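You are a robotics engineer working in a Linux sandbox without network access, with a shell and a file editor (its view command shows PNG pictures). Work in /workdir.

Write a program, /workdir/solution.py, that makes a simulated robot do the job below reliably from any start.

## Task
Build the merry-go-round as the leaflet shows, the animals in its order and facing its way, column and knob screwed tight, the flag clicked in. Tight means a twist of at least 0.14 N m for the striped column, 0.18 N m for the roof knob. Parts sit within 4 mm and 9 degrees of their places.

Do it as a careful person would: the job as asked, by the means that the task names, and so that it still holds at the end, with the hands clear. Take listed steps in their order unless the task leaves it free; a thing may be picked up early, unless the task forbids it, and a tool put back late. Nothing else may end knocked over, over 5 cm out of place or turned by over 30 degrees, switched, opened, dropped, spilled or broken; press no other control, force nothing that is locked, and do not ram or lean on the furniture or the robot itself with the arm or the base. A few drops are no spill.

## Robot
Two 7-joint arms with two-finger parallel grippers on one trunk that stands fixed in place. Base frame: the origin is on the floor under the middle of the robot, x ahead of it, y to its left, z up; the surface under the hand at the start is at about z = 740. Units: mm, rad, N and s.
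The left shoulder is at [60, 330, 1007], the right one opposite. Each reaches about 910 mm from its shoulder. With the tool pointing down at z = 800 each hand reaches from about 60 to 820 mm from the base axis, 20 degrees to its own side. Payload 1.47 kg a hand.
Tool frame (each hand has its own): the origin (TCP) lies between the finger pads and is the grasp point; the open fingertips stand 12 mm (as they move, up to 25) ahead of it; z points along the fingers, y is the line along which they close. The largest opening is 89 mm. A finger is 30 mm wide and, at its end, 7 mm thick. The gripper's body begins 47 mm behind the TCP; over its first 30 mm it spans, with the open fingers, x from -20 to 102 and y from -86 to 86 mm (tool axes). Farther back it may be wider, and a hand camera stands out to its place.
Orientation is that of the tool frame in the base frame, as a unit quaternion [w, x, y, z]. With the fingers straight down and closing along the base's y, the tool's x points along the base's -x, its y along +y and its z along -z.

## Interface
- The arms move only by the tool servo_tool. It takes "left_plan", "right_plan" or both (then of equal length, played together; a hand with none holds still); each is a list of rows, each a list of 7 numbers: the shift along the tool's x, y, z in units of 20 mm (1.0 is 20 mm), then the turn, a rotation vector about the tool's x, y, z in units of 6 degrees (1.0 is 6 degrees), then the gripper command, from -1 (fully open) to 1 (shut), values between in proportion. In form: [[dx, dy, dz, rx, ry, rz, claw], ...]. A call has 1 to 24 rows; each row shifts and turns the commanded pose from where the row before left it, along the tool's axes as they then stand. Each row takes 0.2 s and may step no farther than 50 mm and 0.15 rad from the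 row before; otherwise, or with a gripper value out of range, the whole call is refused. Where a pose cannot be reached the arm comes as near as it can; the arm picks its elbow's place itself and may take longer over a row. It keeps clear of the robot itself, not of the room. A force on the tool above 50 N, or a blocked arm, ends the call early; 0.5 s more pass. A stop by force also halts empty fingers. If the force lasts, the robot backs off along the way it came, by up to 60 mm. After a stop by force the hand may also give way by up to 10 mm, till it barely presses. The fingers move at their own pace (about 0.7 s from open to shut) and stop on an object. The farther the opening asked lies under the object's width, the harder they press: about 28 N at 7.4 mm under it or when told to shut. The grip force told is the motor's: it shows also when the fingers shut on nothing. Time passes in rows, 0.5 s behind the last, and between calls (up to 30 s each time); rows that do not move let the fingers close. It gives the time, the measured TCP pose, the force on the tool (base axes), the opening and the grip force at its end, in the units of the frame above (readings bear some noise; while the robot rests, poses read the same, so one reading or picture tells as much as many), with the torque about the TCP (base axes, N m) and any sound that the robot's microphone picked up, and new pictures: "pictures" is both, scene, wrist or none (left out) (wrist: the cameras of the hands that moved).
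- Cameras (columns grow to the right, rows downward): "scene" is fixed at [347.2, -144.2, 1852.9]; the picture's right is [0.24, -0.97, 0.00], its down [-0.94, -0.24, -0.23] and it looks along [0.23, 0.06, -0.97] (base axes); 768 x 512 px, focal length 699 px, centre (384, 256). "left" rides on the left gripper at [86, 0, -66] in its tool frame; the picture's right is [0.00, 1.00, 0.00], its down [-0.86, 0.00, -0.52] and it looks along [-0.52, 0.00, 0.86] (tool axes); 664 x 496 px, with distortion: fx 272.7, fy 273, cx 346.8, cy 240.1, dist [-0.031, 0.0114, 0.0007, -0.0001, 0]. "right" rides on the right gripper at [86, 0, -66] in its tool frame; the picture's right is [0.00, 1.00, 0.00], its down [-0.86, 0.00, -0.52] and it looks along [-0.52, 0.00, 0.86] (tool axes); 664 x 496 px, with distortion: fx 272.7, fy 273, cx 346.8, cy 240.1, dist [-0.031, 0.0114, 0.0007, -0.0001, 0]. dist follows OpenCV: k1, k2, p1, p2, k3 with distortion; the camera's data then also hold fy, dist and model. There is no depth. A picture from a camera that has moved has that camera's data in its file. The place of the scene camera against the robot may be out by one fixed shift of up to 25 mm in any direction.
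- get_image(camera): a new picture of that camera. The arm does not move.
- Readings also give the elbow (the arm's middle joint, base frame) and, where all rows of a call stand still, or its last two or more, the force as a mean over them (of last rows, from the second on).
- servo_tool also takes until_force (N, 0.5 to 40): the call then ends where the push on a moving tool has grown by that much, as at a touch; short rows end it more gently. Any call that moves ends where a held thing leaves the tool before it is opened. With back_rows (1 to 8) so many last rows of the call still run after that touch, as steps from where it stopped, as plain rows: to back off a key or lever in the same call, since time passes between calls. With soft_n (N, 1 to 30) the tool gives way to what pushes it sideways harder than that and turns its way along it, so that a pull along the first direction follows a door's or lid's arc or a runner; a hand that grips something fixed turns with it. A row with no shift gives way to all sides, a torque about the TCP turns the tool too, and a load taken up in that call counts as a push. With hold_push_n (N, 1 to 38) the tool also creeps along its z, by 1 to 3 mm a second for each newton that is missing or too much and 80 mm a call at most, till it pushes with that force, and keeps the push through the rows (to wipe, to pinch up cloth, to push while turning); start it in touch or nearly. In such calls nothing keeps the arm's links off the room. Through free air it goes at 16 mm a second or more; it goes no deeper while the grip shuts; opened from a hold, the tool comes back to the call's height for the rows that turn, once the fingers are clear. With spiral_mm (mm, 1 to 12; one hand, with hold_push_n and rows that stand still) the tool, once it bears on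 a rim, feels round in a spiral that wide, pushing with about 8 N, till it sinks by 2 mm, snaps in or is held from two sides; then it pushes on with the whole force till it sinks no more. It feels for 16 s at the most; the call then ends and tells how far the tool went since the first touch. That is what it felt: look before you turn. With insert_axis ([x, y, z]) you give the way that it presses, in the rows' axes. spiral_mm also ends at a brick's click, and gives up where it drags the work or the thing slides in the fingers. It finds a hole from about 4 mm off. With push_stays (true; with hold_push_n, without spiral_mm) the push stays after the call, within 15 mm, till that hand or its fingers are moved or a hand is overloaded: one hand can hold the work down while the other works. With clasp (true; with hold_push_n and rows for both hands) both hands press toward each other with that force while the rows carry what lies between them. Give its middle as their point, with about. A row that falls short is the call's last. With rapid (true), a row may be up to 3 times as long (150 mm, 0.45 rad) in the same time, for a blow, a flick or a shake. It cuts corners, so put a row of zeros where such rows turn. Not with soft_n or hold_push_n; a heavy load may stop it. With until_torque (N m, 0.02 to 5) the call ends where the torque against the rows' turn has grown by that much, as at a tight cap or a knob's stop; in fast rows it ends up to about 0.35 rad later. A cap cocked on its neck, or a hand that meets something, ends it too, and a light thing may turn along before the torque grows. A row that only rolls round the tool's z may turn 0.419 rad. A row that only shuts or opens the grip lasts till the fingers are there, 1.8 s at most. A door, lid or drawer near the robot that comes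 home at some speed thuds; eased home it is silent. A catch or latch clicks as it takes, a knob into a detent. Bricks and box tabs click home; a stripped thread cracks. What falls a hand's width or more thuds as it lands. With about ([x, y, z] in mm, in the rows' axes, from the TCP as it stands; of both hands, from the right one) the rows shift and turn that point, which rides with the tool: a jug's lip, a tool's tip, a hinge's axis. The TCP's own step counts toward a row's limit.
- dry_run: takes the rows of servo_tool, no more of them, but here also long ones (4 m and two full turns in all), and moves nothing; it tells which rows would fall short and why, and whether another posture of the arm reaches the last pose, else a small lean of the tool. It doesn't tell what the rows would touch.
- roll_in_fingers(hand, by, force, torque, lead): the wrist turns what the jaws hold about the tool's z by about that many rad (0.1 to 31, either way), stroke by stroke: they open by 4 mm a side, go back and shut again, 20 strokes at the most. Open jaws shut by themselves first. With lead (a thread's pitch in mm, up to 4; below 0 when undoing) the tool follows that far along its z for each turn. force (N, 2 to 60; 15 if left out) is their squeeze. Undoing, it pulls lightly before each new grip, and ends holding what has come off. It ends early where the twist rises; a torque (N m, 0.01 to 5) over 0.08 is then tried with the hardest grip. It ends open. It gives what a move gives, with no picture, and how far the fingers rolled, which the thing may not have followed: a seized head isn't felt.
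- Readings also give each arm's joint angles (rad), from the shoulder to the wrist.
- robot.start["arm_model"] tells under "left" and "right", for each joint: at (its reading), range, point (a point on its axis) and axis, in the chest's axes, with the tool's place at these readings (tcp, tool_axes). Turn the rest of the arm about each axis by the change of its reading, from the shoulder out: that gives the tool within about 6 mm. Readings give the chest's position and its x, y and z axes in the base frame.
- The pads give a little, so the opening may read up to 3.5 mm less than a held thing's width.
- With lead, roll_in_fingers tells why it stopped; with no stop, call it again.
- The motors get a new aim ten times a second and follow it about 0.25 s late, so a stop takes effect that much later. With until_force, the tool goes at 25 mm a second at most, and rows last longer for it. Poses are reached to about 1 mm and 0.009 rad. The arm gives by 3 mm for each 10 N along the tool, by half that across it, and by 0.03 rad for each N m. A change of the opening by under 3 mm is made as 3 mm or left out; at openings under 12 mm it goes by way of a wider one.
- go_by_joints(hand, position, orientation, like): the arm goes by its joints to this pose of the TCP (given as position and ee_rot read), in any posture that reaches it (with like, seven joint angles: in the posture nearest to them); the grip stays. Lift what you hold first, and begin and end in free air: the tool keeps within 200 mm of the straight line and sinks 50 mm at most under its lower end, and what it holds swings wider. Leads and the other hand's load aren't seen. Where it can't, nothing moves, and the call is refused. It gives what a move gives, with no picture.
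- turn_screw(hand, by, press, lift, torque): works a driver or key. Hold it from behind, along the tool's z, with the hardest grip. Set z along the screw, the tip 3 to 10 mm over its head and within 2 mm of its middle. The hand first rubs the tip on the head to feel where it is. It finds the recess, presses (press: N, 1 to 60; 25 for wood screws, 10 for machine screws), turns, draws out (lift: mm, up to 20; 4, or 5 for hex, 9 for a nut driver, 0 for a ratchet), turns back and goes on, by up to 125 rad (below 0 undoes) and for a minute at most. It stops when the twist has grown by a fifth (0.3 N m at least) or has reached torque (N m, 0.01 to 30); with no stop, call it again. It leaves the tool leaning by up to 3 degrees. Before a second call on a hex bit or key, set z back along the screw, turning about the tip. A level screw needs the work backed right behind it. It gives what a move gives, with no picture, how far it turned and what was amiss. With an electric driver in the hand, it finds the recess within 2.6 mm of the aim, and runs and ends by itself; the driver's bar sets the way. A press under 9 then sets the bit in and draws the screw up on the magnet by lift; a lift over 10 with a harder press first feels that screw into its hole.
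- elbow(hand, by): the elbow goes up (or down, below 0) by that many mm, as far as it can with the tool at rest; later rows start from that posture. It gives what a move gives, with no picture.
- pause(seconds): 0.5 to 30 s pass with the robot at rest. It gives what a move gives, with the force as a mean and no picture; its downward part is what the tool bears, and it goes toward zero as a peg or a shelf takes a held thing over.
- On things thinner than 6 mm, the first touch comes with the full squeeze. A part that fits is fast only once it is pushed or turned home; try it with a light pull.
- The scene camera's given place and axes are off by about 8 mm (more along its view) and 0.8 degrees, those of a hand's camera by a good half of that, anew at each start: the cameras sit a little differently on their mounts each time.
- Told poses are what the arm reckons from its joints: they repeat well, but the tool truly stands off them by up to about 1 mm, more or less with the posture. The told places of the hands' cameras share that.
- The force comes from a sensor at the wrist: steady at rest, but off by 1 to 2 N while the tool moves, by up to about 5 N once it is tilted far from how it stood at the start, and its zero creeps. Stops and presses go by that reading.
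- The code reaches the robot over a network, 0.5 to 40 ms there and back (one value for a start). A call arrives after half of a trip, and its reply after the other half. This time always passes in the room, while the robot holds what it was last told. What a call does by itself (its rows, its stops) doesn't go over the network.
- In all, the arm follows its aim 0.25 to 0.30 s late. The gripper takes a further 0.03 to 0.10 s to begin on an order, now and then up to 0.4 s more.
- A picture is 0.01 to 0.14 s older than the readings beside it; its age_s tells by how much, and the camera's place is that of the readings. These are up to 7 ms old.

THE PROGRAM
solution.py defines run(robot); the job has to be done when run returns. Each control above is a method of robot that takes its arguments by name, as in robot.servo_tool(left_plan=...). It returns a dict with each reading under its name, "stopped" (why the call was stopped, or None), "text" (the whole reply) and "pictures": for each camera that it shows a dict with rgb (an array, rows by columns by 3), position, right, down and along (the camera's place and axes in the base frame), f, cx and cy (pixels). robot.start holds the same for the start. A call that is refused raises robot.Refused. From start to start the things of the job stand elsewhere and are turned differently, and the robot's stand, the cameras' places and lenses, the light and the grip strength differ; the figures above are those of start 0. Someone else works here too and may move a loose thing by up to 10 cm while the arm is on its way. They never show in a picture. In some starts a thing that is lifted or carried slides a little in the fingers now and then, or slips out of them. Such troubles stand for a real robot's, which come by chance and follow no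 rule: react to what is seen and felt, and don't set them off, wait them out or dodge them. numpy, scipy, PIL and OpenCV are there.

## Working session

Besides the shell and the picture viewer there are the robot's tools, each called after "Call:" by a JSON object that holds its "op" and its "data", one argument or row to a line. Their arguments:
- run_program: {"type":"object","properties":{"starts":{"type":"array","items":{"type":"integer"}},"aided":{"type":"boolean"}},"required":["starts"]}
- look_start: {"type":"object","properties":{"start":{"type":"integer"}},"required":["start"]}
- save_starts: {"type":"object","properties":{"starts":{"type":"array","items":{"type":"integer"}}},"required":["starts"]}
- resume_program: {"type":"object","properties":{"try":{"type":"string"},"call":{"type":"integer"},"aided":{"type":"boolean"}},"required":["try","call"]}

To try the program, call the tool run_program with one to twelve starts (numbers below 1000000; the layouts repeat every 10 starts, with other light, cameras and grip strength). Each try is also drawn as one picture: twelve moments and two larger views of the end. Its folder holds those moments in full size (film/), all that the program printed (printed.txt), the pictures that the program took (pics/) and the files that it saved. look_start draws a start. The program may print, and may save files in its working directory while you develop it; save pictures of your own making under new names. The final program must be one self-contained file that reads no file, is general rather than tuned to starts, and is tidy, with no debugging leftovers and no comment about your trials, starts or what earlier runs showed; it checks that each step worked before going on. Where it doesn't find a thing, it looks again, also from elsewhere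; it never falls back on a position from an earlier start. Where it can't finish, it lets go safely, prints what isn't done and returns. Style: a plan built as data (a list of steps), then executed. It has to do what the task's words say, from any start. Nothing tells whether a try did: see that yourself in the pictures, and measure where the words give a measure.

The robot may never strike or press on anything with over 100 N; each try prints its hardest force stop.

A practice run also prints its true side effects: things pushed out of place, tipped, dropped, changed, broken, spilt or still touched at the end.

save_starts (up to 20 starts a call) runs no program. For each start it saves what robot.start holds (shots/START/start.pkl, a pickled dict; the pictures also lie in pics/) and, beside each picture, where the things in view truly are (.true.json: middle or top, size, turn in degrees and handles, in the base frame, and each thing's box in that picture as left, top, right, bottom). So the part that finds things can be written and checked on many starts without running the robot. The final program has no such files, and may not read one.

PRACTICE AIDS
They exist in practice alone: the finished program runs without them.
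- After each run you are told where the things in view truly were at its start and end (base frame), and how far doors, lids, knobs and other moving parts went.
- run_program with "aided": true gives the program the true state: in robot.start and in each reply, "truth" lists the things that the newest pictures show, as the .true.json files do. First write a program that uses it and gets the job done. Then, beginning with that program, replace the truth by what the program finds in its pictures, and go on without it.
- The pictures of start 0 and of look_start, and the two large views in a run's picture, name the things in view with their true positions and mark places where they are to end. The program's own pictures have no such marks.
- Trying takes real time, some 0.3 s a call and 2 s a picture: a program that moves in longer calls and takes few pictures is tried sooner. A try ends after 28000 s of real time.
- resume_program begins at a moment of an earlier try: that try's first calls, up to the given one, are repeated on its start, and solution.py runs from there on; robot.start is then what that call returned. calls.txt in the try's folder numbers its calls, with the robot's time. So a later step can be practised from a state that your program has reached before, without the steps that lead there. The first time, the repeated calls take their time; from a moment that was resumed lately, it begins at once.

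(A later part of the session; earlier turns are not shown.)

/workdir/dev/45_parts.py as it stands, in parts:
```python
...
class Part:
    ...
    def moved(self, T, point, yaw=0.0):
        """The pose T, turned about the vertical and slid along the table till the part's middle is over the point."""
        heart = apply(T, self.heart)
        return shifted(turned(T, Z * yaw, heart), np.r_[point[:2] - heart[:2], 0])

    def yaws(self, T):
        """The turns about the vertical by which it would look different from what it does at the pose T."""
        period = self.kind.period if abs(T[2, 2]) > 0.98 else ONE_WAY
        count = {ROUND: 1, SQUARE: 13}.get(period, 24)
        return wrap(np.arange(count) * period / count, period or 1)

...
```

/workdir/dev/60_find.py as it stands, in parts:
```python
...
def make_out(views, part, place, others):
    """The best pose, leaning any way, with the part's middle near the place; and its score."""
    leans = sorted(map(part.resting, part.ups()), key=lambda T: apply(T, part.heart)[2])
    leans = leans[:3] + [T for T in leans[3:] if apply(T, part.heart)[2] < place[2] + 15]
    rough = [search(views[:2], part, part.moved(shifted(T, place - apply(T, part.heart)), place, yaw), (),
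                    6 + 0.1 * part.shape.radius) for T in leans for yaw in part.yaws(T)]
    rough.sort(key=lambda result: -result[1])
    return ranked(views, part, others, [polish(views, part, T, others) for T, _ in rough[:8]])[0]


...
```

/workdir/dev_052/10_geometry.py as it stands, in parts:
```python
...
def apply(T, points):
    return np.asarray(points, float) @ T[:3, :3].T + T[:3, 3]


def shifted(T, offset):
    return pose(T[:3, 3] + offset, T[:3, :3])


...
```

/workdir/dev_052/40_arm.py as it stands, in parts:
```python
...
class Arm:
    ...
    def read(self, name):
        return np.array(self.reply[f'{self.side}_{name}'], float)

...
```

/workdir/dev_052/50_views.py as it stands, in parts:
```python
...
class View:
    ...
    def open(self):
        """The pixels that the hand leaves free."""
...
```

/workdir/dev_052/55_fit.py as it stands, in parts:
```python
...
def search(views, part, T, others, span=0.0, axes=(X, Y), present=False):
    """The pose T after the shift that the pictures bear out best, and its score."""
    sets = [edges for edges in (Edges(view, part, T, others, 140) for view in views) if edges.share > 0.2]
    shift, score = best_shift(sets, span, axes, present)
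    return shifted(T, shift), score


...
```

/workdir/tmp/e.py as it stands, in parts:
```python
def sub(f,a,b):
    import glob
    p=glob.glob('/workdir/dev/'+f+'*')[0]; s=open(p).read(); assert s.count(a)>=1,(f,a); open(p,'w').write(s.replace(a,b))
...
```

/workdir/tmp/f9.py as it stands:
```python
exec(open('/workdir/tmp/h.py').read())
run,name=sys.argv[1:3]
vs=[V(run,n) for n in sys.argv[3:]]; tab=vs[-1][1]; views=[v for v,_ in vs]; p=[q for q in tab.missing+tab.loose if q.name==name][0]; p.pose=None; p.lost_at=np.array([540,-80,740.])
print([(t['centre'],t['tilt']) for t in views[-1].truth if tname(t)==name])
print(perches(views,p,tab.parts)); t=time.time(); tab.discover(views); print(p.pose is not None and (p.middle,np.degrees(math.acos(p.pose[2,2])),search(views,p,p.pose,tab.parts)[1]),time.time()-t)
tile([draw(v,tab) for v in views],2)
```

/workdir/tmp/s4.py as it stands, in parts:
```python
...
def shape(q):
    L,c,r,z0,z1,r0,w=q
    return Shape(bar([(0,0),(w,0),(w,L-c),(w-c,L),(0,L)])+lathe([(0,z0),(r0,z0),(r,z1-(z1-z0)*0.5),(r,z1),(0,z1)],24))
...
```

```bash
cd /workdir; cat dev/45_parts.py; cat tmp/h.py; cat tmp/e.py
```

```text
# ---------------------------------------------------------------------------------------------------- parts

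ROUND, SQUARE, ONE_WAY = 0.0, math.pi / 2, 2 * math.pi


@dataclass(eq=False)
class Grip:
    """A way to take a part, in the part's own frame."""
    name: tuple
    tool: np.ndarray            # the hand's pose once the fingers have shut
    pick: np.ndarray            # its pose before: shutting may swivel the part square to the pads
    point: np.ndarray           # the middle between the pads
    width: float
    opening: float
    spare: float                # how much higher the part may be taken
    cost: float
    final: bool                 # good for fitting the part, not only for moving it

    def over_table(self, T):
        """This grip on a part at the pose T, raised till the fingers clear the table; None if too little is left."""
        short = max(0.0, *(TABLE_Z + 1.4 - lowest(T @ self.pick, gap).min() for gap in (self.width, self.opening)))
        if short > self.spare:
            return None
        tool, pick = (shifted(hand, T[2, :3] * short) for hand in (self.tool, self.pick))
        return replace(self, tool=tool, pick=pick, cost=self.cost + short / max(self.spare, 1))


def grips(point, width, bite, turns, tilts, best=0, spare=0, skews=((0, 0),), corner=False, final=range(-180, 180)):
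    """Grips across a point that lies `bite` behind the fingertips, or at their lower corner; angles are in degrees.

    The camera's side is turned about the part's z by each of the turns, and the hand is tilted that way by each of the
    tilts.  Skews (yaw, roll) are what the hand may be out of square by as it shuts.
    """
    found, point = [], np.array(point, float)
    for turn, tilt, (yaw, roll) in itertools.product(turns, tilts, skews):
        R = hand_rotation(rad(turn), rad(tilt), rad(turn))
        aside, lean = (-11 * np.sign(tilt), rad(abs(tilt))) if corner else (0, 0)
        tool = pose(point - R @ (aside, 0, fingertip(width) - (bite - 4.5 * math.sin(lean)) / math.cos(lean)), R)
        pick = turned(tool, Z * rad(yaw) + level(rad(turn)) * rad(roll), point)
        skew = abs(yaw) + abs(roll)
        found.append(Grip((width, turn, tilt, yaw, roll), tool, pick, point, width, width + 14 + 0.6 * skew, spare,
                          min(((tilt - best) / 25) ** 2, 3) + skew / 15, tilt in final))
    return found


@dataclass
class Kind:
    colours: tuple              # the first one marks it out
    period: float               # the turn about its z after which it looks the same
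    rests: list                 # its own directions that point up as it is laid out ...
    falls: list = ()            # ... and those that may after a fall
    grips: list = ()
    lift: float = 0.0           # how high it stands over the table as it is laid out
    core: float = 0.0           # the radius of its shaft, which is not of its colours


ALL_ROUND, FOUR_SIDES = range(0, 360, 20), range(0, 360, 90)
UPSIDE_DOWN = unit((1e-3, 0, -1))


def edge_stances(outline):
    """The directions that point up when a flat figure stands on its edge in any other way than on its feet."""
    moments, hull = cv2.moments(np.float32(outline)), cv2.convexHull(np.float32(outline))[:, 0]
    centre = np.array([moments['m10'], moments['m01']]) / moments['m00']
    feet = [a + unit(b - a) * ((centre - a) @ unit(b - a)) for a, b in zip(hull, np.roll(hull, 1, 0))
            if 4 < (centre - a) @ unit(b - a) < norm(b - a) - 4]
    return [unit((x, 0, z)) for x, z in centre - feet if abs(x) > 1]


def animal_kind(name, colour, waist):
    """An animal is fitted with the fingers on its flanks, and turned over with them on its two ends, at its waist."""
    skews = list(itertools.product((0, 22, -22), (0, 14, -14)))
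    body = [x for x, z in OUTLINES[name] if abs(z - waist) < 15]
    middle, length = (min(body) + max(body)) / 2, round(np.ptp(body))
    endwise = (grips((middle, 0, waist - 8.5), length, 0, (90, 270), (57,), spare=0.6, final=())
               + grips((middle, 0, waist), length, 6, (90, 270), (90, -90), final=())
               + grips((middle, 0, waist), length, 1, (90, 270), (-123, 147), spare=5, final=()))
    return Kind((colour,), ONE_WAY, [Z], [Y, -Y, *edge_stances(OUTLINES[name])],
                grips((0, 0, 30), 20, 7, (0, 180), (-25, 0, 18, 36), 36, 3, skews)
                + grips((0, 0, 30), 20, 7, (0, 180), (-50, 50, -90, 90, -125, 125), 50, 3, final=())
                + [replace(grip, opening=FULL_GAP) for grip in endwise])


def upright_grips(height, width, bite, tilts=(0, 12, 24, -14), **options):
    return grips((0, 0, height), width, bite, ALL_ROUND, tilts, spare=1, corner=True, **options)


def rim_grips():
    """Grips over and under the roof's rim, to turn it over. The hand comes in steeply; the roof tips as it shuts."""
    point, found = np.array([85.0, 0.0, 6.0]), []
    for facing in (90, 270):
        tool = backed(pose(point, hand_rotation(rad(facing), rad(98), math.pi)), fingertip(12) - 11)
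        found.append(Grip(('rim', facing), tool, turned(tool, Y * rad(24), point), point, 12, 38, 3, 0, False))
    return found


KINDS = {
    'base': Kind(('blue',), ROUND, [Z], core=9.5),
    'bearing ring': Kind(('white',), ROUND, [Z], [], upright_grips(5, 48, 3.2)),
    'platform': Kind(('yellow',), SQUARE, [Z], [], upright_grips(26, 42, 7.5)),
    'column': Kind(('teal', 'white', 'green'), ROUND, [X], [Z],
                   grips((0, 0, 60), 32, 8, range(0, 360, 10), (60, 75, 90, 105, 120, -60, -90, -120), 84, 5),
                   core=4.2),
    'pole': Kind(('yellow',), SQUARE, [Z], [unit((1, 0, -0.05))],
                 grips((0, 0, 99), 10, 12, FOUR_SIDES, (-25, -12, 0, 12, 25, 40, 55, 70, 90), -5)
                 + grips((0, 0, 96), 10, 3, FOUR_SIDES, (60, 75, 91), spare=7.5), lift=8),
    'pony': animal_kind('pony', 'white', 24),
    'elephant': animal_kind('elephant', 'blue', 37),
    'rabbit': animal_kind('rabbit', 'pink', 32),
    'lion': animal_kind('lion', 'orange', 41),
    'roof': Kind(('red', 'white'), ROUND, [Z], [unit((0.37, 0, 1)), UPSIDE_DOWN],
                 upright_grips(41, 36, 7) + rim_grips()),
    'crown ring': Kind(('green',), ROUND, [Z], [], upright_grips(5, 42, 3.2)),
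    'knob': Kind(('yellow',), ROUND, [Z], [X, UPSIDE_DOWN, unit((5.1, 0, -3.9))],
                 upright_grips(12, 29, 8, (0, 15, 30, -15), final=(0,))
                 + grips((0, 0, 17.5), 29, 4, (180,), (57,), final=())
                 + grips((0, 0, 10.5), 29, 0, (0,), (-33,), final=())
                 + grips((0, 0, 10), 29, 6, (0, 180), (90, -90), final=())
                 + grips((0, 0, 9), 29, 2, (180,), (147,), spare=2, final=())
                 + grips((0, 0, 9), 29, 2, (0,), (-123,), spare=2, final=())),
    'flag': Kind(('purple',), ONE_WAY, [unit((-0.21, 1, 0)), unit((-0.21, -1, 0))], [],
                 grips((0, 0, 27), 16, 5, (66, 78, 90, 270, 282, 294), (78, 90, 102), 90, 3)
                 + grips((0, 0, 27), 16, 5, (90, 102, 114, 246, 258, 270), (-78, -90, -102), -90, 3, final=()),
                 core=3.2),
    'holder': Kind(('wood',), math.pi, [Z]),
    'leaflet': Kind(('white',), ONE_WAY, [Z]),
}


class Part:
    """A thing on the table: what it is, and where it was last seen."""

    def __init__(self, name, shape=None):
        self.name, self.shape, self.kind = name, shape or SHAPES[name], KINDS[name]
        self.plain = np.hypot(*self.shape.points[:, :2].T) < self.kind.core
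        coloured = self.shape.points[~self.plain]
        self.heart, self.extents = (coloured.min(0) + coloured.max(0)) / 2, np.sort(np.ptp(coloured, axis=0))
        self.broad = self.shape.radius > 90     # in a hand, it blocks the view of that hand's camera
        self.pose = None
        self.lost_at = None     # the spot of the table over which it was lost; till it is examined, it may lie any way
        self.examined = False   # it has been made out from several sides, which one poor picture does not outweigh
        self.source = None      # the site that it was last taken from, as long as it could be put back there
        self.built = False      # it is in its place in the toy
        self.slot = None        # for a pole or an animal, the platform's hole that it took; they count anticlockwise
        self.turns = 0.0        # how often it has been turned on its thread

    @property
    def middle(self):
        return apply(self.pose, self.heart)

    @property
    def racked(self):
        return self.kind.lift > 0 and self.pose[2, 2] > 0.98

    @property
    def handy(self):
        """The stance in which it is best set down."""
        ups = self.kind.falls if self.kind.lift else self.kind.rests
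        return self.resting(max(ups, key=lambda up: self.pose[2, :3] @ up))

    @property
    def stances(self):
        return [self.resting(up) for up in (*self.kind.rests, *(() if self.lost_at is None else self.kind.falls))]

    def strayed(self, T):
        """Whether it is farther from the pose T than a second measuring would account for."""
        return norm(self.middle - apply(T, self.heart)) > 15 or apart(T, self.pose)[1] > 0.3

    def lose(self):
        if self.pose is not None:
            self.lost_at = np.r_[self.middle[:2], TABLE_Z]
        self.pose, self.built, self.slot, self.turns = None, False, None, 0.0

    def resting(self, up):
        """A pose in which it rests on the table with its own direction `up` pointing up."""
        R = rot(turn_between(up, Z))
        return pose((0, 0, TABLE_Z - (self.shape.corners @ R[2]).min() + (self.kind.lift if up[2] > 0.99 else 0)), R)

    def ups(self):
        """Directions of its own, spread over all that make a difference to how it looks when they point up."""
        if self.kind.period == ONE_WAY:
            return [level(2.4 * k) * math.sqrt(1 - z * z) + Z * z for k, z in enumerate(np.linspace(-0.98, 0.98, 50))]
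        return [level(roll) * math.sin(angle) + Z * math.cos(angle) for roll in {0, self.kind.period / 2}
                for angle in np.arange(0.01, math.pi if self.kind.falls else SQUARE, 0.26)]

    def moved(self, T, point, yaw=0.0):
        """The pose T, turned about the vertical and slid along the table till the part's middle is over the point."""
        heart = apply(T, self.heart)
        return shifted(turned(T, Z * yaw, heart), np.r_[point[:2] - heart[:2], 0])

    def yaws(self, T):
        """The turns about the vertical by which it would look different from what it does at the pose T."""
        period = self.kind.period if abs(T[2, 2]) > 0.98 else ONE_WAY
        count = {ROUND: 1, SQUARE: 13}.get(period, 24)
        return wrap(np.arange(count) * period / count, period or 1)

    def handles(self):
        """The direction in which it is longest, and points along that by which to shift it, each with its cost."""
        cloud = apply(self.pose, self.shape.cloud)
        along = np.linalg.svd(cloud - cloud.mean(0), full_matrices=False)[2][0]
        return along, [(cloud.mean(0) + along * share * self.extents[2], 2 * abs(share)) for share in (0, 0.27, -0.27)]

    def clutches(self):
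        """Rough grips on it, whichever way it lies; they are good enough to carry it to a better place."""
        found, cloud, (along, handles) = [], apply(self.pose, self.shape.cloud), self.handles()
        for (spot, cost), turn, tilt in itertools.product(handles, range(0, 360, 18), (0, 25, 42, 55, -25)):
            facing = heading(along) + rad(turn)
            R = hand_rotation(facing, rad(tilt), facing)
            bottom = cloud[np.abs((cloud - spot) @ level(facing)) < 22, 2].min() + 2
            for height in sorted({bottom, max(bottom, spot[2] - 6)}):
                tips = pose(np.r_[spot[:2], height + 15.5 * abs(R[2, 0])] + 8 * np.sign(tilt) * level(facing), R)
                x, y, z = apply(inv(tips), cloud).T
                sure, swept = y[(np.abs(x) < 12) & (z < -2)], y[(np.abs(x) < 19) & (z < 3)]
                if len(sure) > 10 and 8 < np.ptp(sure) < FULL_GAP:
                    middle, width = (sure.min() + sure.max()) / 2, round(np.ptp(sure))
                    opening, tips = 2 * np.abs(swept - middle).max() + 13, inv(self.pose) @ tips @ pose(Y * middle)
                    tool, slack = backed(tips, fingertip(width)), opening - 13 - width
                    found.append(Grip(('clutch', turn % 180), tool, tool, tips[:3, 3], width, opening, 3,
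                                      cost + (tilt / 35) ** 2 + width / 15 + slack / 8 + (height > bottom), False))
        return [grip for grip in found if grip.opening < FULL_GAP]

    def presses(self, space):
        """Poses of the shut fingertips just over it, leaning any way; pressed down, they can drag it along."""
        found, cloud = [], apply(self.pose, self.shape.cloud)
        leans = [(0, 0), (25, 0), (25, 180), (45, 0), (62, 0), (20, 90), (20, -90), (38, 90), (38, -90),
                 (45, 45), (45, -45)]
        for (spot, cost), facing, (tilt, side) in itertools.product(self.handles()[1], range(0, 360, 30), leans):
            top = (cloud[:, 2] - 5 * np.maximum(np.linalg.norm((cloud - spot)[:, :2], axis=1) - 8, 0)).max()
            R = hand_rotation(rad(facing), rad(tilt), rad(facing + side))
            tip = np.r_[np.sign(R[2, :2].round(3)) * (-14, -6), fingertip(0)]
            touch = pose(np.r_[spot[:2], top] - R @ tip, R)
            T, room = inv(self.pose) @ shifted(touch, Z * 7), space.hand_room(touch, 0)
            if room > 7:
                found.append(Grip(('press',), T, T, self.heart, 0, 0, 0, cost + 1.5 + 16 / room + tilt / 60, False))
        return found


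exec(open('/workdir/tmp/w.py').read().rsplit("if __name__",1)[0])
def V(run,n): return restore(glob.glob(f'/workdir/runs/{run}*/v{n}.pkl')[0])
def true(v,name,near=None):
    ts=[tpose(t) for t in v.truth if tname(t)==name]
    return min(ts,key=lambda T:norm(T[:3,3]-near[:3,3])) if near is not None else ts[0]
def sub(f,a,b):
    import glob
    p=glob.glob('/workdir/dev/'+f+'*')[0]; s=open(p).read(); assert s.count(a)>=1,(f,a); open(p,'w').write(s.replace(a,b))
def cut(f,a,b,new):
    import glob
    p=glob.glob('/workdir/dev/'+f+'*')[0]; s=open(p).read(); i=s.index(a); j=s.index(b,i+1) if b else len(s); open(p,'w').write(s[:i]+new+s[j:])
```

```bash
cd /workdir; export OMP_NUM_THREADS=1; python3 - <<'E'
exec(open('tmp/e.py').read())
sub('60','''    rough = [search(views[:2], part, part.moved(shifted(T, place - apply(T, part.heart)), place, yaw), (),
                    6 + 0.1 * part.shape.radius) for T in leans for yaw in part.yaws(T)]
''','''    leans = [shifted(T, Z * max(place[2] - apply(T, part.heart)[2], 0)) for T in leans]
    rough = [search(views[:2], part, part.moved(T, place, yaw), (), 6 + 0.1 * part.shape.radius)
             for T in leans for yaw in part.yaws(T)]
''')
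E
head -20 tmp/w.py; cat dev/b.sh; grep -n "def search" -A32 dev/55_fit.py
```

```text
# w.py RUN n1 n2 ... : overlay believed parts (before that picture was used) on saved views
import os; os.environ['UPTO']='89'
exec(open('/workdir/tmp/d.py').read())
def restore(f):
    p=pickle.load(open(f,'rb')); a=FakeArm(p['side']); a.mount=p['mount']; a.gain=p['gain']; v=load(f,{p['side']:a})
    tab=Table([q[0] for q in p['parts']])
    for part,q in zip(tab.parts,p['parts']): part.pose,part.built,part.slot=q[1:]
    if p['load']:
        a.hold=p['load'][1]; a.grip=Grip(**p['load'][2]); a.load=min([q for q in tab.parts if q.name==p['load'][0] and q.pose is not None],key=lambda q:norm(q.pose[:3,3]-(v.tool@a.hold)[:3,3]))
    return v,tab
def draw(v,tab,k=1.0,box=(0,0,664,400)):
    im=np.clip(v.rgb[...,::-1],0,255).astype(np.uint8)[box[1]:box[3],box[0]:box[2]]; im=cv2.resize(im,None,fx=k,fy=k,interpolation=cv2.INTER_CUBIC)
    for p in tab.parts:
        if p.pose is not None and apply(inv(v.eye),p.middle)[2]>20:
            for u in ((Edges(v,p,p.pose,tab.parts).pixels-box[:2]+.5)*k-.5).round().astype(int): cv2.circle(im,tuple(u.tolist()),0,(255,255,0),-1)
    cv2.putText(im,v.name,(3,12),0,0.45,(0,255,255)); return im
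if __name__=='__main__':
    d=glob.glob(f'/workdir/runs/{sys.argv[1]}*')[0]; ims=[]
    for a in sys.argv[2:]:
        n,*o=a.split(':'); v,tab=restore(f'{d}/v{n}.pkl')
#!/bin/bash
# b.sh            final build;  b.sh dev [STOP] [runs/NNN_startS/stateK.pkl]   build with the trace
cd /workdir; cat dev/[0-9][0-9]_*.py > solution.py
if [ "$1" = dev ]; then
  cat dev/trace.py >> solution.py; echo "STOP = ${2:-99}" >> solution.py; echo "DROP = dict($DROP)" >> solution.py
  python3 -c "
import sys,pickle
b=open(sys.argv[1],'rb').read() if sys.argv[1] else None
print('RESUME =',repr(b))
if b: print('resume at call',pickle.loads(b)['n'],file=sys.stderr)" "$3" >> solution.py
fi
python3 -c "import ast;ast.parse(open('/workdir/solution.py').read())"; wc -l solution.py
62:def search(views, part, T, others, span=0.0, axes=(X, Y), present=False):
63-    """The pose T after the shift that the pictures bear out best, and its score."""
64-    sets = [edges for edges in (Edges(view, part, T, others, 140) for view in views) if edges.share > 0.2]
65-    shift, score = best_shift(sets, span, axes, present)
66-    return shifted(T, shift), score
67-
68-
69-def advantage(view, part, T, rival, pixels):
70-    """How much better the picture bears out the pose T than its rival, on the edges that lie so many pixels apart."""
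71-    scores = []
72-    for own, other in ((T, rival), (rival, T)):
73-        edges = Edges(view, part, own, (), 900)
74-        differ = np.abs(((view.project(apply(other, edges.own)) - edges.pixels) * edges.normals).sum(1)) > pixels
75-        scores.append(edges.fits(np.zeros((1, 3)), True)[differ].sum() / (differ.sum() + 4))
76-    return scores[0] - scores[1]
77-
78-
79-def calibrate(arm, sightings):
80-    """Finds how the camera sits from sightings (view, part, the pose that it seems to have there) of parts at rest."""
81-    views, parts = (list(dict.fromkeys(sighting[k] for sighting in sightings)) for k in (0, 1))
82-    matches = [Edges(view, part, T, ()).match(2) for view, part, T in sightings]
83-    mount = Guess(np.eye(4), np.eye(4), (8, 8, 8, 0.01, 0.01, 0.01))
84-    guesses = {part: on_table(pose([*T[:2, 3], TABLE_Z], rot(Z * heading(T[:, 0])))) for _, part, T in sightings}
85-    guesses.update({view: Guess(np.eye(4), view.tool, (0.3, 0.3, 0.3, 0.001, 0.001, 0.001)) for view in views})
86-    unknowns = [mount, *guesses.values()]
87-    columns = {key: np.arange(6) + 6 * (k + 1) for k, key in enumerate(guesses)}
88-    prior = np.diag(np.concatenate([1 / np.square(guess.spread) for guess in unknowns]))
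89-    for softness in (100, 20, 5, 2, 1, 0.7, 0.5):
90-        normal, pull = prior.copy(), prior @ np.concatenate([guess.x for guess in unknowns])
91-        for edges in matches:
92-            place, jitter = guesses[edges.part], guesses[edges.view]
93-            points, off, gradients = residuals(edges, jitter.best @ place.best, softness)
94-            J = np.c_[-Guess(np.eye(4), edges.view.eye, ()).slopes(points, gradients),
```

```bash
cd /workdir; export OMP_NUM_THREADS=1; (python3 tmp/f9.py 052_start179 roof 920 923 931 & python3 tmp/f9.py 052_start179 roof 934 938 943; wait)
```

```text
[([582.0, -173.0, 777.0], 9)]
[array([ 579.74140795, -165.50328176,  753.        ])]
(array([ 581.99662274, -172.63240186,  777.12676166]), np.float64(8.720461582135902), 0.8995709319793592) 6.150599002838135
[([582.0, -173.0, 777.0], 9)]
[array([ 578.4471467 , -166.00279814,  761.        ])]
(array([ 581.8814815 , -172.53204383,  776.85229266]), np.float64(8.55550351849649), 0.8756969679056348) 6.663263320922852
```

```bash
cd /workdir; grep -nE '!!|Error|practice|left the tool|step' runs/052_start179/log.txt | cut -c1-170 | tail -40; cat tmp/st.py; cat tmp/two.sh
```

```text
19:  92 == step 0 bearing ring t=138.9 cpu=31 pics=20
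39: 120 == step 1 platform t=201.2 cpu=35 pics=26
66: 166 == step 2 column t=263.9 cpu=41 pics=35
100: 214 == step 3 pole t=458.4 cpu=49 pics=45
108: 228  ?? practice drop pole [641.7 291.4 881.7]
110: 231  !! Dropped the pole slipped out of the fingers
140: 282 == step 4 pole t=564.7 cpu=58 pics=60
165: 313 == step 5 pole t=611.2 cpu=63 pics=66
185: 341 == step 6 pole t=654.5 cpu=69 pics=72
286: 505  !! Trouble the pole does not go in
378: 645  !! Trouble the pole does not go in
420: 726 == step 7 pony t=1161.2 cpu=115 pics=98
440: 757 == step 8 elephant t=1225.6 cpu=127 pics=104
460: 789 == step 9 rabbit t=1286.7 cpu=138 pics=110
498: 843 == step 10 lion t=1376.5 cpu=150 pics=116
526: 890 == step 11 roof t=1467.0 cpu=172 pics=125
538: 912  ?? practice drop roof [ 577.3 -181.2  996.3]
541: 915  !! Dropped the roof slipped out of the fingers
569: 957    !! Trouble the right hand was stopped on its way
585: 969    !! Trouble the left hand was stopped on its way
604: 986    !! Trouble the right hand was stopped on its way
620: 998    !! Trouble the left hand was stopped on its way
636:1010    !! Trouble the right hand was stopped on its way
652:1022    !! Trouble the left hand was stopped on its way
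# st.py RUN VIEW STEP : a state to resume from, right after that picture -> tmp/state.pkl
import sys,glob,pickle
d=glob.glob(f'/workdir/runs/{sys.argv[1]}*')[0]; s=pickle.load(open(f'{d}/state{sys.argv[3]}.pkl','rb')); v=pickle.load(open(f'{d}/v{sys.argv[2]}.pkl','rb'))
s['parts']=[q[1:] for q in v['parts']]; s['n']=int(sys.argv[2]); k=v['side']=='left'; s['arms'][k]=(*s['arms'][k][:2],v['gap']); s['arms'][1-k]=(*s['arms'][1-k][:2],88.9)
pickle.dump(s,open('/workdir/tmp/state.pkl','wb'))
#!/bin/bash
# two.sh MODE first last
cd /workdir; export OMP_NUM_THREADS=1
(timeout ${T:-560} python3 tmp/sim.py $1 $(seq $2 2 $3) > tmp/o1.txt 2>&1 &  timeout ${T:-560} python3 tmp/sim.py $1 $(seq $(($2+1)) 2 $3) > tmp/o2.txt 2>&1; wait); cat tmp/o1.txt tmp/o2.txt | cut -c1-${W:-330}
```

```bash
cd /workdir; cat dev/80_builder.py
```

```text
# ---------------------------------------------------------------------------------------------------- getting about

CAMERA = np.array([86.0, 0.0, -66.0])       # in the tool frame
STATIONS = [  # rounds of places to look from: x, y and the heading, all toward the arm's own side, and the tilt
    [(330, 170, 0, 30), (560, 170, 0, 30), (560, 430, 10, 30), (330, 430, 20, 30)],
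    [(450, 520, 50, 25), (660, 330, 0, 20), (640, 120, -25, 30), (400, 60, -50, 25), (380, 300, 0, 0)],
]


class Scout:
    """Moves the arms through free air, and finds out with their cameras where things are."""

    def __init__(self, robot, names):
        self.arms = [Arm(robot, 'right'), Arm(robot, 'left')]
        self.table = Table(names)

    def other(self, arm):
        return self.arms[arm is self.arms[0]]

    def space(self, arm, *without):
        other = self.other(arm)
        hand = apply(other.tool, np.vstack([box_corners(box) for box in hand_boxes(other.gap)]))
        return Space([hand, *self.table.clouds(arm.load, *without)])

    def glide(self, arm, goal):
        """Takes the hand to the goal by the first route that the arm can follow; tells whether there is one."""
        carry = sorted({self.table.headroom(arm.load, line(arm.aim, goal)), OVER_ALL}) if arm.load else []
        legs = next((legs for legs in routes(arm, goal, self.space(arm), carry) if arm.can_follow(sum(legs, []))), [])
        for leg in legs:
            if not arm.follow(leg + leg[-1:]):
                if 'force' in str(arm.reply['stopped']):
                    raise Trouble(f'the {arm.side} hand met something on its way')
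                return False
            arm.raise_elbow()
        return bool(legs)

    def unwind(self, arm):
        """Takes the arm into its easiest posture, stage by stage, rearing it on the way as far as need be."""
        easy, space = arm.joints.solve([arm.home])[0][0], self.space(arm)
        for rear in (0, 0.25, 0.5, 0.8):
            now = arm.read('joint angles')
            shares = np.linspace(0, 1, 2 + int(np.abs(easy - now).max() / 0.1))
            q = now + np.outer(shares, easy - now)
            q[:, 1] -= rear * np.sin(math.pi * shares ** 0.7)
            way = arm.joints.forward(q)[0]
            if min(underside(arm, T) for T in way) > OVER_ALL and space.lets_pass(arm, way, 25, q):
                for stage in q[-7:0:-6][::-1]:
                    arm.swing(stage)
                if arm.swing(easy):
                    return
        raise Trouble(f'the {arm.side} hand cannot get clear')

    def back_out(self, arm):
        """Draws the hand slowly out of a narrow place, the way it came; tells whether it did."""
        space, way = self.space(arm), line(arm.aim, backed(arm.aim, 120), 10)
        return space.room(arm, arm.aim) < 25 and space.lets_pass(arm, way, TIGHT) and arm.follow(way + way[-1:])

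    def travel(self, arm, goal):
        """Takes the hand to the goal; if need be by way of its easiest posture, taken high over everything."""
        if self.glide(arm, goal) or self.back_out(arm) and self.glide(arm, goal):
            return
        top = max([TABLE_Z + 130] + [apply(part.pose, part.shape.corners)[:, 2].max() for part in self.table.toy])
        for floor in (FLOORS[0], top + 70):
            ways = [line(arm.aim, T) for T in ways_up(arm, arm.aim, floor, self.space(arm))]
            arm.follow(next((way for way in ways if arm.can_follow(way)), ways[0] if ways else []))
        self.unwind(arm)
        if not self.glide(arm, goal):
            raise Trouble(f'the {arm.side} hand has no free way')

    def set_fingers(self, arm, gap):
        """Sets their gap, after lifting the hand to where they have room to move."""
        space, gaps = self.space(arm), np.linspace(arm.gap, gap, 4)
        spots = (T for floor in (0, *FLOORS) for T in ways_up(arm, arm.aim, floor, space))
        spot = next((T for T in spots if min(space.hand_room(T, gap) for gap in gaps) > 13), arm.aim)
        if apart(arm.aim, spot)[0] > 1:
            arm.go([spot])
        arm.set_gap(gap)

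    def visit(self, arm, goal):
        """A picture from there, in a list that is empty if the hand cannot get there."""
        if arm.joints.solve([goal])[1][0] > 6 or self.space(arm).room(arm, goal) < 20:
            return []
        try:
            self.travel(arm, goal)
        except (Dropped, Moved):
            raise
        except Trouble:
            return []
        return [arm.look()]

    def park(self, arm):
        """Takes the arm out of the way, and back into its easiest posture."""
        if apart(arm.aim, arm.home)[0] > 10:
            self.travel(arm, arm.home)
            arm.set_gap(FULL_GAP)
        if np.abs(arm.read('joint angles') - arm.joints.solve([arm.home])[0][0]).max() > 0.6:
            self.unwind(arm)

    def scan(self, arm, stations):
        self.park(self.other(arm))
        views = []
        for x, y, facing, tilt in stations:
            facing = rad(facing) * arm.outward
            views += self.visit(arm, pose((x, y * arm.outward, 1085), hand_rotation(facing, rad(tilt), facing)))
        return views

    def regard(self, arm, point, facing, tilt, toward, distance):
        """Looks at a point; the angles are in degrees, and the headings count from the way to it from the shoulder."""
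        ahead = heading(point - arm.joints.shoulder)
        R = hand_rotation(ahead + rad(facing), rad(tilt), ahead + rad(toward))
        return self.visit(arm, pose(point - R @ (CAMERA + distance * unit((-0.3, 0, 1))), R))

    def calibrate_camera(self, arm):
        """Calibrates on the big round parts; returns the pictures taken for that."""
        marks, views, sightings = [self.table[name] for name in ('base', 'platform', 'roof')], [], []
        for stations in STATIONS:
            views += self.scan(arm, stations)
            sightings = [sighting for part in marks for sighting in sight(views, part)]
            if any(part is marks[0] for _, part, _ in sightings):
                break
        else:
            raise Trouble('the base is nowhere to be seen')
        calibrate(arm, sightings)
        more = [view for angles in ((-100, 20, 0, 290), (0, 15, 0, 270), (100, 20, 0, 290), (60, 45, 60, 330),
                                    (-60, 45, -60, 330)) for view in self.regard(arm, marks[0].middle, *angles)]
        arm.mount = np.eye(4)
        calibrate(arm, sightings + [sighting for part in marks for sighting in sight(more, part)])
        self.park(arm)
        return views + [arm.look()], more

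    def survey(self):
        table, (wide, near) = self.table, zip(*(self.calibrate_camera(arm) for arm in self.arms[::-1]))
        views = sum(wide, [])
        table['base'].built = True
        table['leaflet'].pose = find_leaflet(views, table['leaflet'])[0]
        table.discover(views)
        table.discover(sum(near, []))
        for part in table.missing:
            if part.pose is None and part.name != 'holder':
                self.seek(part)

    def look_round(self, spot, distance):
        """Pictures of a spot from up to three sides."""
        arm = min(self.arms, key=lambda arm: norm(arm.joints.shoulder - spot))
        self.park(self.other(arm))
        angles = ((0, 20, 0), (50, 35, 0), (-50, 35, 0), (0, -15, 0), (110, 25, 0), (-110, 25, 0),
                  (0, 45, 30), (30, 55, 60), (-30, 55, 60), (0, 55, 150), (0, -40, 0))
        return list(itertools.islice((view for facing, tilt, more in angles
                                      for view in self.regard(arm, spot, facing, tilt, facing, distance + more)), 3))

    def look_about(self, spot):
        """Sets of pictures: round the spot if there is one, then of all the table."""
        if spot is not None:
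            yield self.look_round(spot, 300)
        for stations, arm in itertools.product(STATIONS[::-1], self.arms):
            yield self.scan(arm, stations)

    def seek(self, part):
        """Looks for a part from one place after another, and makes out from close by how it lies."""
        part.pose = None
        for views in self.look_about(part.lost_at):
            self.table.discover(views)
            views = [] if part.pose is None else self.look_round(part.middle, 170 + part.shape.radius) or views
            if self.table.examine(views, part):
                part.lost_at, part.examined = None, True
                return self.table.check_neighbours(views, part)

    def whereabouts(self, name):
        """The loose parts of that name whose places are known, after a search for those that were lost."""
        parts = self.table.all(name, built=False)
        for part in parts:
            if part.pose is None or part.lost_at is not None:
                self.seek(part)
        if all(part.pose is None for part in parts):
            raise Trouble(f'the {name} is nowhere to be seen')
        return [part for part in parts if part.pose is not None]

    def inspect(self, arm, part):
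        """Measures a part of the toy from above with this arm's camera; tells how well the picture bears it out."""
        self.park(self.other(arm))
        point = apply(part.pose, part.heart)
        for angles in ((0, 25, 0, 230), (40, 35, 40, 260), (-40, 35, -40, 260), (0, 45, 0, 320)):
            for view in self.regard(arm, point, *angles):
                if self.table.track_toy(view):
                    return self.table.track_upright(view, part)
        raise Trouble('the toy is not where it was')

    def confirm(self, arm, part):
        """Checks in pictures that the part has stayed in its place."""
        view = arm.look()
        self.table.track_toy(view)
        if self.table.track_upright(view, part) > FOUND or self.inspect(arm, part) > FOUND:
            return
        views, place, slot = self.look_round(part.middle, 250), part.pose, part.slot
        score = search(views, part, place, self.table.parts, 2, present=True)[1]
        if score < FOUND:
            part.lose()
            self.table.discover(views)
            if score < SEEN - 0.05 if part.pose is None else norm(part.middle - apply(place, part.heart)) > 5:
                raise Trouble(f'the {part.name} is not in its place')
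            part.built, part.pose, part.slot, part.lost_at = True, place, slot, None

    def confirm_animals(self, arm):
        """Checks, before the roof hides them, that none of them has come off, with or without its pole."""
        table, view = self.table, arm.look()
        for pole, animal in itertools.product(table.all('pole', built=True), table.riders):
            if animal is not pole and animal.slot == pole.slot:
                if search([view], animal, animal.pose, table.parts, 4, present=True)[1] < SEEN:
                    try:
                        self.confirm(arm, animal)
                    except Trouble:
                        self.confirm(arm, pole)
                        raise


# ---------------------------------------------------------------------------------------------------- handling parts

def clicked(sounds):
    """Whether something has clicked home, and not popped out since."""
    return re.findall('snap|click|pop', ' '.join(sounds))[-1:] in (['snap'], ['click'])


def pecks(spacing):
    """Offsets in rings round the aim, for feeling where a part goes in."""
    grid = [spacing * (a * level(0) + b * level(math.pi / 3))
            for a, b in itertools.product(range(-2, 3), repeat=2) if abs(a + b) < 3]
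    return sorted(grid, key=lambda offset: (round(norm(offset) / spacing), heading(offset)))


class Handler(Scout):
    """Picks parts up, and puts them where they belong."""

    def approach(self, arm, part, grip):
        """Brings the open hand round the part, measuring the part on the way."""
        self.park(self.other(arm))
        self.set_fingers(arm, grip.opening)
        self.travel(arm, backed(part.pose @ grip.pick, HOVER))
        for distance in (30, 0):
            before, view = part.pose, arm.look()
            if not part.built:
                if not (self.table.relocate(view, part) or part.examined):
                    part.lose()
                self.table.review(view, part)
            elif self.table.track_toy(view):
                self.table.track_upright(view, part)
            else:
                self.inspect(arm, part)
                raise Moved('the toy has been moved')
            if part.pose is None or part.strayed(before):
                raise Moved(f'the {part.name} has been moved')
            goal = part.pose @ grip.pick
            way = [backed(goal, distance + 25), backed(goal, distance)]
            if min(self.space(arm).hand_room(T, grip.opening) for T in way + [goal]) < TIGHT - 1.5:
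                raise Moved(f'there is no room beside the {part.name}')
            arm.go(line(arm.aim, way[0]) + line(way[0], way[1], 12 if distance else 4), until_force=8)
        arm.correct(goal)

    def pick(self, arm, part, grip):
        self.approach(arm, part, grip)
        arm.set_gap(0)
        on_edge = part.name == 'pole' and abs(part.pose[2, 2]) < 0.3 and grip.final and 12 < arm.gap < 16
        if on_edge or (abs(arm.gap - grip.width) > 3.5 if grip.final else not 6 < arm.gap < grip.opening - 5):
            arm.set_gap(grip.opening)
            if on_edge:
                self.roll_flat(arm)
            part.lose()
            raise Trouble(f'the fingers did not get hold of the {part.name}')
        hold = inv(arm.tool) @ part.pose
        hold = turned(hold, turn_between((hold @ grip.tool)[:3, 1], Y), apply(hold, grip.point))
        arm.load, arm.grip = part, replace(grip, width=min(arm.gap, grip.width))
        arm.hold = shifted(hold, -Y * apply(hold, grip.point)[1])
        arm.sounds, part.source = [], Site(None, part.pose, 14.0 * part.racked)
        self.lift(arm)
        part.built, part.slot, part.examined = False, None, False

    def rub(self, arm, way):
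        """Presses the shut fingertips lightly on what lies under them, and draws them along a way."""
        if not arm.shift(-Z * 15, 0.8, until_force=3) and arm.shift(-Z * 2.5):
            arm.shift(way, 6, until_force=12)
        arm.shift(Z * 8, 2)

    def roll_flat(self, arm):
        """Rolls a pole that lies on an edge, between the open fingers, over onto a face."""
        space, sides = self.space(arm), [sign * 9 * arm.aim[:3, 1] for sign in (1, -1)]
        arm.shift(Z * 20, 5)
        arm.set_gap(0)
        self.rub(arm, max(sides, key=lambda way: space.hand_room(shifted(arm.aim, way + Z * 20), 0)))

    def lift(self, arm):
        """Lifts the load till it is clear of what it stood in or on; sideways first if something hangs over it."""
        space, start, part = self.space(arm), arm.aim, arm.load
        rise = next((rise for rise in (25, 40, 60, 80, 100)
                     if space.part_room(part, shifted(part.pose, Z * (rise - 10))) > 6), 25)
        free = not (part.racked or part.built)
        back = -start[:3, 2] / max(-start[2, 2], 0.5) * (1, 1, 0)
< truncated lines 296-558 >
..., 20), range(0, 360, 9)):
            way, rolling = length * level(heading(part.pose[:, 2]) + rad(angle)), rolls and 18 < angle % 180 < 162
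            room = -depths(outline + way[:2], things).max(initial=-50)
            gain = spots.query(part.middle[:2])[0] - spots.query(part.middle[:2] + way[:2])[0]
            brush = (depths(np.vstack([outline, outline + way[:2]]), things) - limits).max(initial=0)
            if room > 8 and gain > -60 and brush < 9 and not (rolling and part.kind.period == ROUND):
                risk = 100 * brush + 300 * (brush > 0) + 400 * rolling
                ways.append((4 * room + gain - length / 3 - risk, angle, way))
        ways.sort(key=lambda option: -option[0])
        return [way for k, (_, angle, way) in enumerate(ways) if sum(other[1] == angle for other in ways[:k]) % 4 == 0]

    def best_clutch(self, part):
        """The best choice for carrying a part to a free spot in a rough grip."""
        spots = self.stopovers(part, part.resting(part.pose[2, :3]), np.sign(part.middle[1]))
        return self.best(grips_on([part], False, part.clutches()), spots[::2])

    def drags(self, part):
        """Choices for dragging a part under the fingertips; their costs count how hard it is to take afterward."""
        start, space = part.pose, Space(self.table.clouds(part))
        takes = grips_on([part], False, part.presses(space))
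        for way in self.escapes(part, space)[:12]:
            poses = line(start, shifted(start, way), 10)
            choice = self.best(takes, [Site(None, poses[-1])])
            if choice.arm and min(space.hand_room(T @ choice.grip.pick, 0) for T in poses) > TIGHT:
                part.pose = poses[-1]
                choice.cost = choice.cost / 2 + min(self.best_clutch(part).cost, 15)
                part.pose = start
                yield choice

    def drag(self, arm, part, press, way):
        self.approach(arm, part, press)
        self.rub(arm, way)
        self.let_go(arm)
        part.pose = shifted(part.pose, way)

    def haul(self, part):
        """Gets a part out into free room, carried or dragged; tells whether a hand could get at it."""
        choice = min([self.best_clutch(part), *itertools.islice(self.drags(part), 5)], key=lambda choice: choice.cost)
        if not choice.arm:
            return False
        self.failures.append((choice.arm, choice.grip.name))
        if choice.grip.width:
            self.pick(choice.arm, part, choice.grip)
            self.set_down(choice.arm, choice.site)
        else:
            self.drag(choice.arm, part, choice.grip, choice.site.pose[:3, 3] - part.pose[:3, 3])
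        part.lose()
        return True

    def best_side(self, part):
        """A round part on its head is the same from all sides; this is the pose for it that suits the hands best."""
        spots = [spot for side in (1, -1) for spot in self.stopovers(part, part.resting(part.kind.falls[0]), side)]
        return min([part.moved(part.pose, part.middle, rad(yaw)) for yaw in range(0, 360, 30)],
                   key=lambda T: self.cost_from(T, part, spots))

    def take_off_beside(self, part):
        """Takes an animal or a bare pole off the platform, as near to the part as it can; tells whether it could."""
        riders = [rider for rider in self.table.riders if rider.slot is not None]
        topmost = {rider.slot: rider for rider in sorted(riders, key=lambda rider: rider.name != 'pole')}.values()
        for rider in sorted(topmost, key=lambda rider: norm(rider.middle - part.middle))[:2]:
            to_holder = self.best(grips_on([rider], True), [rider.source] * bool(rider.source.travel))
            if self.shunt(to_holder) or self.relay(rider, rider.handy, math.inf):
                return True
        return False

    def dig_out(self, part):
        """For a part that has fallen on the platform: turns it to the front, or else clears the way to it."""
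        table, axis = self.table, self.table['base'].middle
        if part not in table.strays or table['roof'].built or not table.all('pole', built=True):
            return False
        angle = wrap(heading(-axis) - heading(part.middle - axis))
        if abs(angle) > 0.9:
            self.spin(np.clip(angle, -SQUARE, SQUARE))
            return True
        while self.take_off_beside(part) and not self.haul(part):
            pass
        raise Trouble(f'the {part.name} lay hemmed in on the platform')

    def make_room(self, part):
        """Moves away a loose part that stands close beside this one; tells whether it did."""
        tree = cKDTree(apply(part.pose, part.shape.cloud))
        gaps = {other: tree.query(apply(other.pose, other.shape.cloud))[0].min()
                for other in self.table.loose if other is not part and not other.racked}
        return any(self.relay(other, other.pose, math.inf) for other in sorted(gaps, key=gaps.get) if gaps[other] < 25)

    def make_handy(self, part, cost):
        """Moves a part that is awkward to take, or turns over one that has fallen; tells whether it did anything."""
        if part.kind.period == ROUND and part.pose[2, 2] < -0.99:
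            part.pose = self.best_side(part)
        if self.relay(part, part.handy, cost):
            return True
        stances = [part.pose, *(part.resting(up) for up in part.kind.falls)]
        detours = (self.relay(part, stance, cost, part.handy) for stance in stances)
        return cost == math.inf and (any(detours) or self.make_room(part) or self.haul(part) or self.dig_out(part))

    def clear_site(self):
        """Moves those of the last parts away that no hand could get at once the toy has grown."""
        table = self.table
        hull = np.vstack([table['base'].pose[:3, 3] + Z * z + SHAPES['roof'].cloud for z in range(45, 166, 20)])
        for part in (table[name] for name in ('crown ring', 'knob', 'flag')):
            if part.pose is not None and self.best(grips_on([part], False), [Site(None, part.pose)], hull).cost > 8:
                self.relay(part, part.pose, math.inf)

    def spin(self, angle):
        """Turns the platform by the top of a pole; if a pad can push it along, the fingers need not shut."""
        table, options, axis = self.table, [], self.table['platform'].pose[:3, 3]
        for arm, pole, grip in itertools.product(self.arms, table.all('pole', built=True), POLE_PUSHERS):
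            ends = [turned(pole.pose @ grip.tool, Z * angle * share, axis) for share in (0, 0.5, 1)]
            q, strain = arm.joints.solve([backed(ends[0], HOVER), *ends])
            if np.abs(np.diff(q[:, 6])).max() < 2 and strain.max() < math.inf:
                space = self.space(arm)
                room = min(space.hand_room(backed(ends[0], distance), grip.opening) for distance in (0, 30, 60))
                options.append((strain.max() + crowding(room) + grip.cost / 3 + 3 * (grip.name[1] % 180 != 0)
                                + 3 * self.failures.count((arm, grip.name)), arm, pole, grip))
        cost, arm, pole, grip = min(options, key=lambda option: option[0], default=(math.inf,) + (None,) * 3)
        if cost == math.inf:
            raise Trouble('no hand can turn the platform')
        self.failures.append((arm, grip.name))
        self.approach(arm, pole, grip)
        arm.set_gap(0 if grip.name[1] % 180 else 13)
        start, axis, shares = arm.aim, table['platform'].pose[:3, 3], np.minimum(np.linspace(0.05, 1.1, 22), 1)
        arm.follow([turned(start, Z * angle * share, axis) for share in shares], until_force=12)
        table.spin(wrap(heading(arm.tool[:3, 3] - axis) - heading(start[:3, 3] - axis)))
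        self.let_go(arm)
        table.track_toy(arm.look())
        self.failures.pop()

    def fit(self, step):
        """Puts the step's part in its place; returns the arm, which is still round it, and the part."""
        choice = self.fetch(step)
        arm, part, site = choice.arm, choice.part, choice.site
        for last in (False, True):
            try:
                self.line_up(arm, site)
                self.enter(arm, site, step)
                self.lower(arm, site)
                break
            except Dropped:
                if norm((part.lost_at - apply(site.pose, part.heart))[:2]) > 8:
                    raise
                break                   # it fell right over its place, and may well be in it
            except Moved:
                if part.source or not site.has_taken(part):
                    raise
                arm.load = None         # it has slid on down, and the fingers have shut on what it is threaded on
                break
            except Trouble:
                if last or not site.host.built:
                    raise
        if step.host == 'pole':
            self.table.straighten(site.host)
        part.built, part.slot, part.pose = True, site.slot, site.pose
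        self.failures.clear()
        return arm, part

    def release(self, arm, part, step):
        """All that a part needs which is held by its own weight."""
        self.let_go(arm)
        return arm

    def straddle(self, arm, part, ways):
        """Lets go of a part of the toy, and comes back to it from above; returns the arm that does so."""
        self.empty(arm)
        self.confirm(arm, part)
        choice = self.best([(part, grip) for grip in ways], [Site(None, part.pose)])
        if choice.cost == math.inf:
            raise Trouble(f'no hand can get over the {part.name}')
        self.failures.append((choice.arm, choice.grip.name))
        self.approach(choice.arm, part, choice.grip)
        return choice.arm

    def turn_tight(self, arm, part, step):
        """Turns what is between the fingers till it has run down its thread and is tight."""
        arm.load, start, turns = None, arm.tool[2, 3], part.turns
        for _ in range(9):
            report, arm.opening = arm.do('roll_in_fingers', by=10, lead=PITCH, torque=TWIST), arm.gap
            slip = re.search(r'at about ([\d.]+) N m', report)
            part.turns += float(re.search(r'fingers rolled: ([\d.]+)', report)[1]) / (2 * math.pi)
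            if 'rose to the torque' in report or slip and float(slip[1]) > step.torque + 0.02:
                break
            if 'on nothing' in report:
                raise Trouble(f'the fingers have lost the {part.name}')
            drift = arm.tool[2, 3] - start + min((part.turns - turns) * PITCH, step.thread - 1)
            if drift > 0.7:
                arm.shift(-Z * drift, 0.5, until_force=3)
        else:
            raise Trouble(f'the {part.name} does not come tight')
        if part.turns * PITCH < step.thread / 2:
            arm.do('roll_in_fingers', by=-2 * math.pi * part.turns, lead=-PITCH)
            part.turns = 0.0
            raise Trouble(f'the {part.name} binds on its thread')
        part.pose = pose(apply(self.table[step.host].pose, Z * step.seat), part.pose[:3, :3])
        return self.release(arm, part, step)

    def screw_column(self, arm, column, step):
        """The fingers only just reach the column's body, with the palm right over the top of its rod."""
        arm = self.straddle(arm, column, COLUMN_TURNERS)
        if arm.shift(-Z * 16, 1, until_force=3):
            raise Trouble('the column is not standing on its stud')
        arm.shift(Z * 1.5)
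        return self.turn_tight(arm, column, step)

    def screw_knob(self, arm, knob, step):
        if not arm.load:
            arm = self.straddle(arm, knob, [grip for grip in knob.kind.grips if grip.final])
        return self.turn_tight(arm, knob, step)

    def push_home(self, arm, depth):
        """Pushes down ever harder till a click is heard; tells whether one was."""
        for force in (12, 22, 32, 39):
            if not clicked(arm.sounds):
                arm.shift(-Z * depth, depth / 23.5, until_force=force)
                arm.relax()
        return clicked(arm.sounds)

    def click_in(self, arm, flag, step):
        """Pushes the flag home while it is in the fingers, or else with their tips on its top."""
        if not (arm.load and self.push_home(arm, 28)):
            arm = self.straddle(arm, flag, FLAG_PRESSERS)
            arm.set_gap(0)
            home = self.push_home(arm, 22)
            arm.shift(Z * 15)
            if not home:
                raise Trouble('the flag does not click')
        return self.release(arm, flag, step)

    def put_back(self, arm):
        """Sets the load down where it was taken from, or else on a free spot."""
        part, back = arm.load, arm.load.source
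        sites = [back] * bool(back.travel or self.space(arm).part_room(part, back.pose) > 5)
        sites += [site for side in (1, -1) for site in self.stopovers(part, part.resting(back.pose[2, :3]), side)]
        efforts = [self.effort(arm, site) + 5 * (site is not back) for site in sites]
        for k in np.argsort(efforts)[:3]:
            if arm.load and efforts[k] < math.inf and self.safely(self.set_down, arm, sites[k]):
                part.lose()

    def let_down(self, arm):
        """Lowers the load, however it hangs, onto a free spot."""
        part, space = arm.load, self.space(arm)
        self.glide(arm, part.moved(arm.aim @ arm.hold, self.free_spot(part, arm.outward)) @ inv(arm.hold))
        way = line(arm.aim, shifted(arm.aim, Z * (TABLE_Z - arm.aim[2, 3])), 5)
        postures = arm.joints.solve(way)[0]
        rooms = [min(space.hand_room(T, arm.gap), space.arm_room(arm, [q])) for T, q in zip(way, postures)]
        arm.follow(way[:np.argmax(np.less(rooms, TIGHT))], until_force=4)
        self.let_go(arm)
        part.lose()

    def empty(self, arm):
        """Frees the hand; a loose part is put down before the fingers open."""
        if arm.load and not arm.load.built and arm.load.source:
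            self.put_back(arm)
        if arm.load and not arm.load.built:
            self.let_down(arm)
        if arm.load or self.space(arm).room(arm, arm.aim) < 15:
            self.let_go(arm)

    @staticmethod
    def safely(action, *arguments):
        """Tells whether the action went through. Whatever ends it must not keep the hands from being freed."""
        try:
            action(*arguments)
        except Exception as trouble:
            print(f'{type(trouble).__name__}: {trouble}')
            return False
        return True

    def recover(self):
        for arm in self.arms:
            self.safely(self.empty, arm)

    def attempt(self, job):
        """Has one more try at what is left of a job."""
        job.tries += 1
        if not job.placed:
            (job.arm, job.part), job.fast, job.checked = self.fit(job.step), False, False
        if not job.fast:
            job.arm, job.fast = job.step.finish(self, job.arm, job.part, job.step), True
        self.confirm(job.arm, job.part)
        job.checked = True
        self.failures.clear()

    def stand_clear(self):
        self.recover()
        for arm in self.arms:
            self.safely(self.park, arm)
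```

```bash
cd /workdir; dev/b.sh; awk 'length>120' solution.py; python3 -m pyflakes solution.py 2>/dev/null; W=260 tmp/two.sh fd 752 763
```

```text
2617 solution.py
752 ok {'DROP': 7, 'relay True': 4, 'spin': 2, 'swing': 5, 'MSG': 7} worst inf rows 5095 85s
754 ok {'DROP': 6, 'relay True': 1, 'haul True': 1, 'spin': 2, 'MSG': 6} worst 4.9 rows 4295 71s
756 ok {'DROP': 5, 'relay True': 2, 'spin': 1, 'MSG': 5} worst inf rows 3873 65s
758 ok {'DROP': 6, 'relay True': 2, 'haul True': 4, 'spin': 2, 'MSG': 6} worst inf rows 5273 92s
760 ok {'DROP': 9, 'relay True': 5, 'haul True': 1, 'spin': 4, 'MSG': 9} worst inf rows 5913 112s
762 ok {'DROP': 10, 'relay True': 8, 'haul True': 1, 'spin': 1, 'swing': 5, 'MSG': 10} worst inf rows 7068 109s
753 ok {'DROP': 11, 'relay True': 4, 'spin': 1, 'MSG': 11} worst inf rows 5596 82s
755 ok {'DROP': 8, 'relay True': 4, 'haul True': 1, 'spin': 2, 'MSG': 8} worst inf rows 5763 84s
757 ok {'DROP': 8, 'relay True': 4, 'spin': 3, 'MSG': 8} worst inf rows 5751 82s
759 ok {'DROP': 9, 'relay True': 3, 'haul True': 2, 'spin': 2, 'MSG': 9} worst inf rows 5630 99s
761 ok {'DROP': 8, 'relay True': 4, 'spin': 2, 'MSG': 8} worst inf rows 5235 83s
763 ok {'DROP': 8, 'relay True': 4, 'spin': 3, 'swing': 6, 'MSG': 8} worst inf rows 5733 84s
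```

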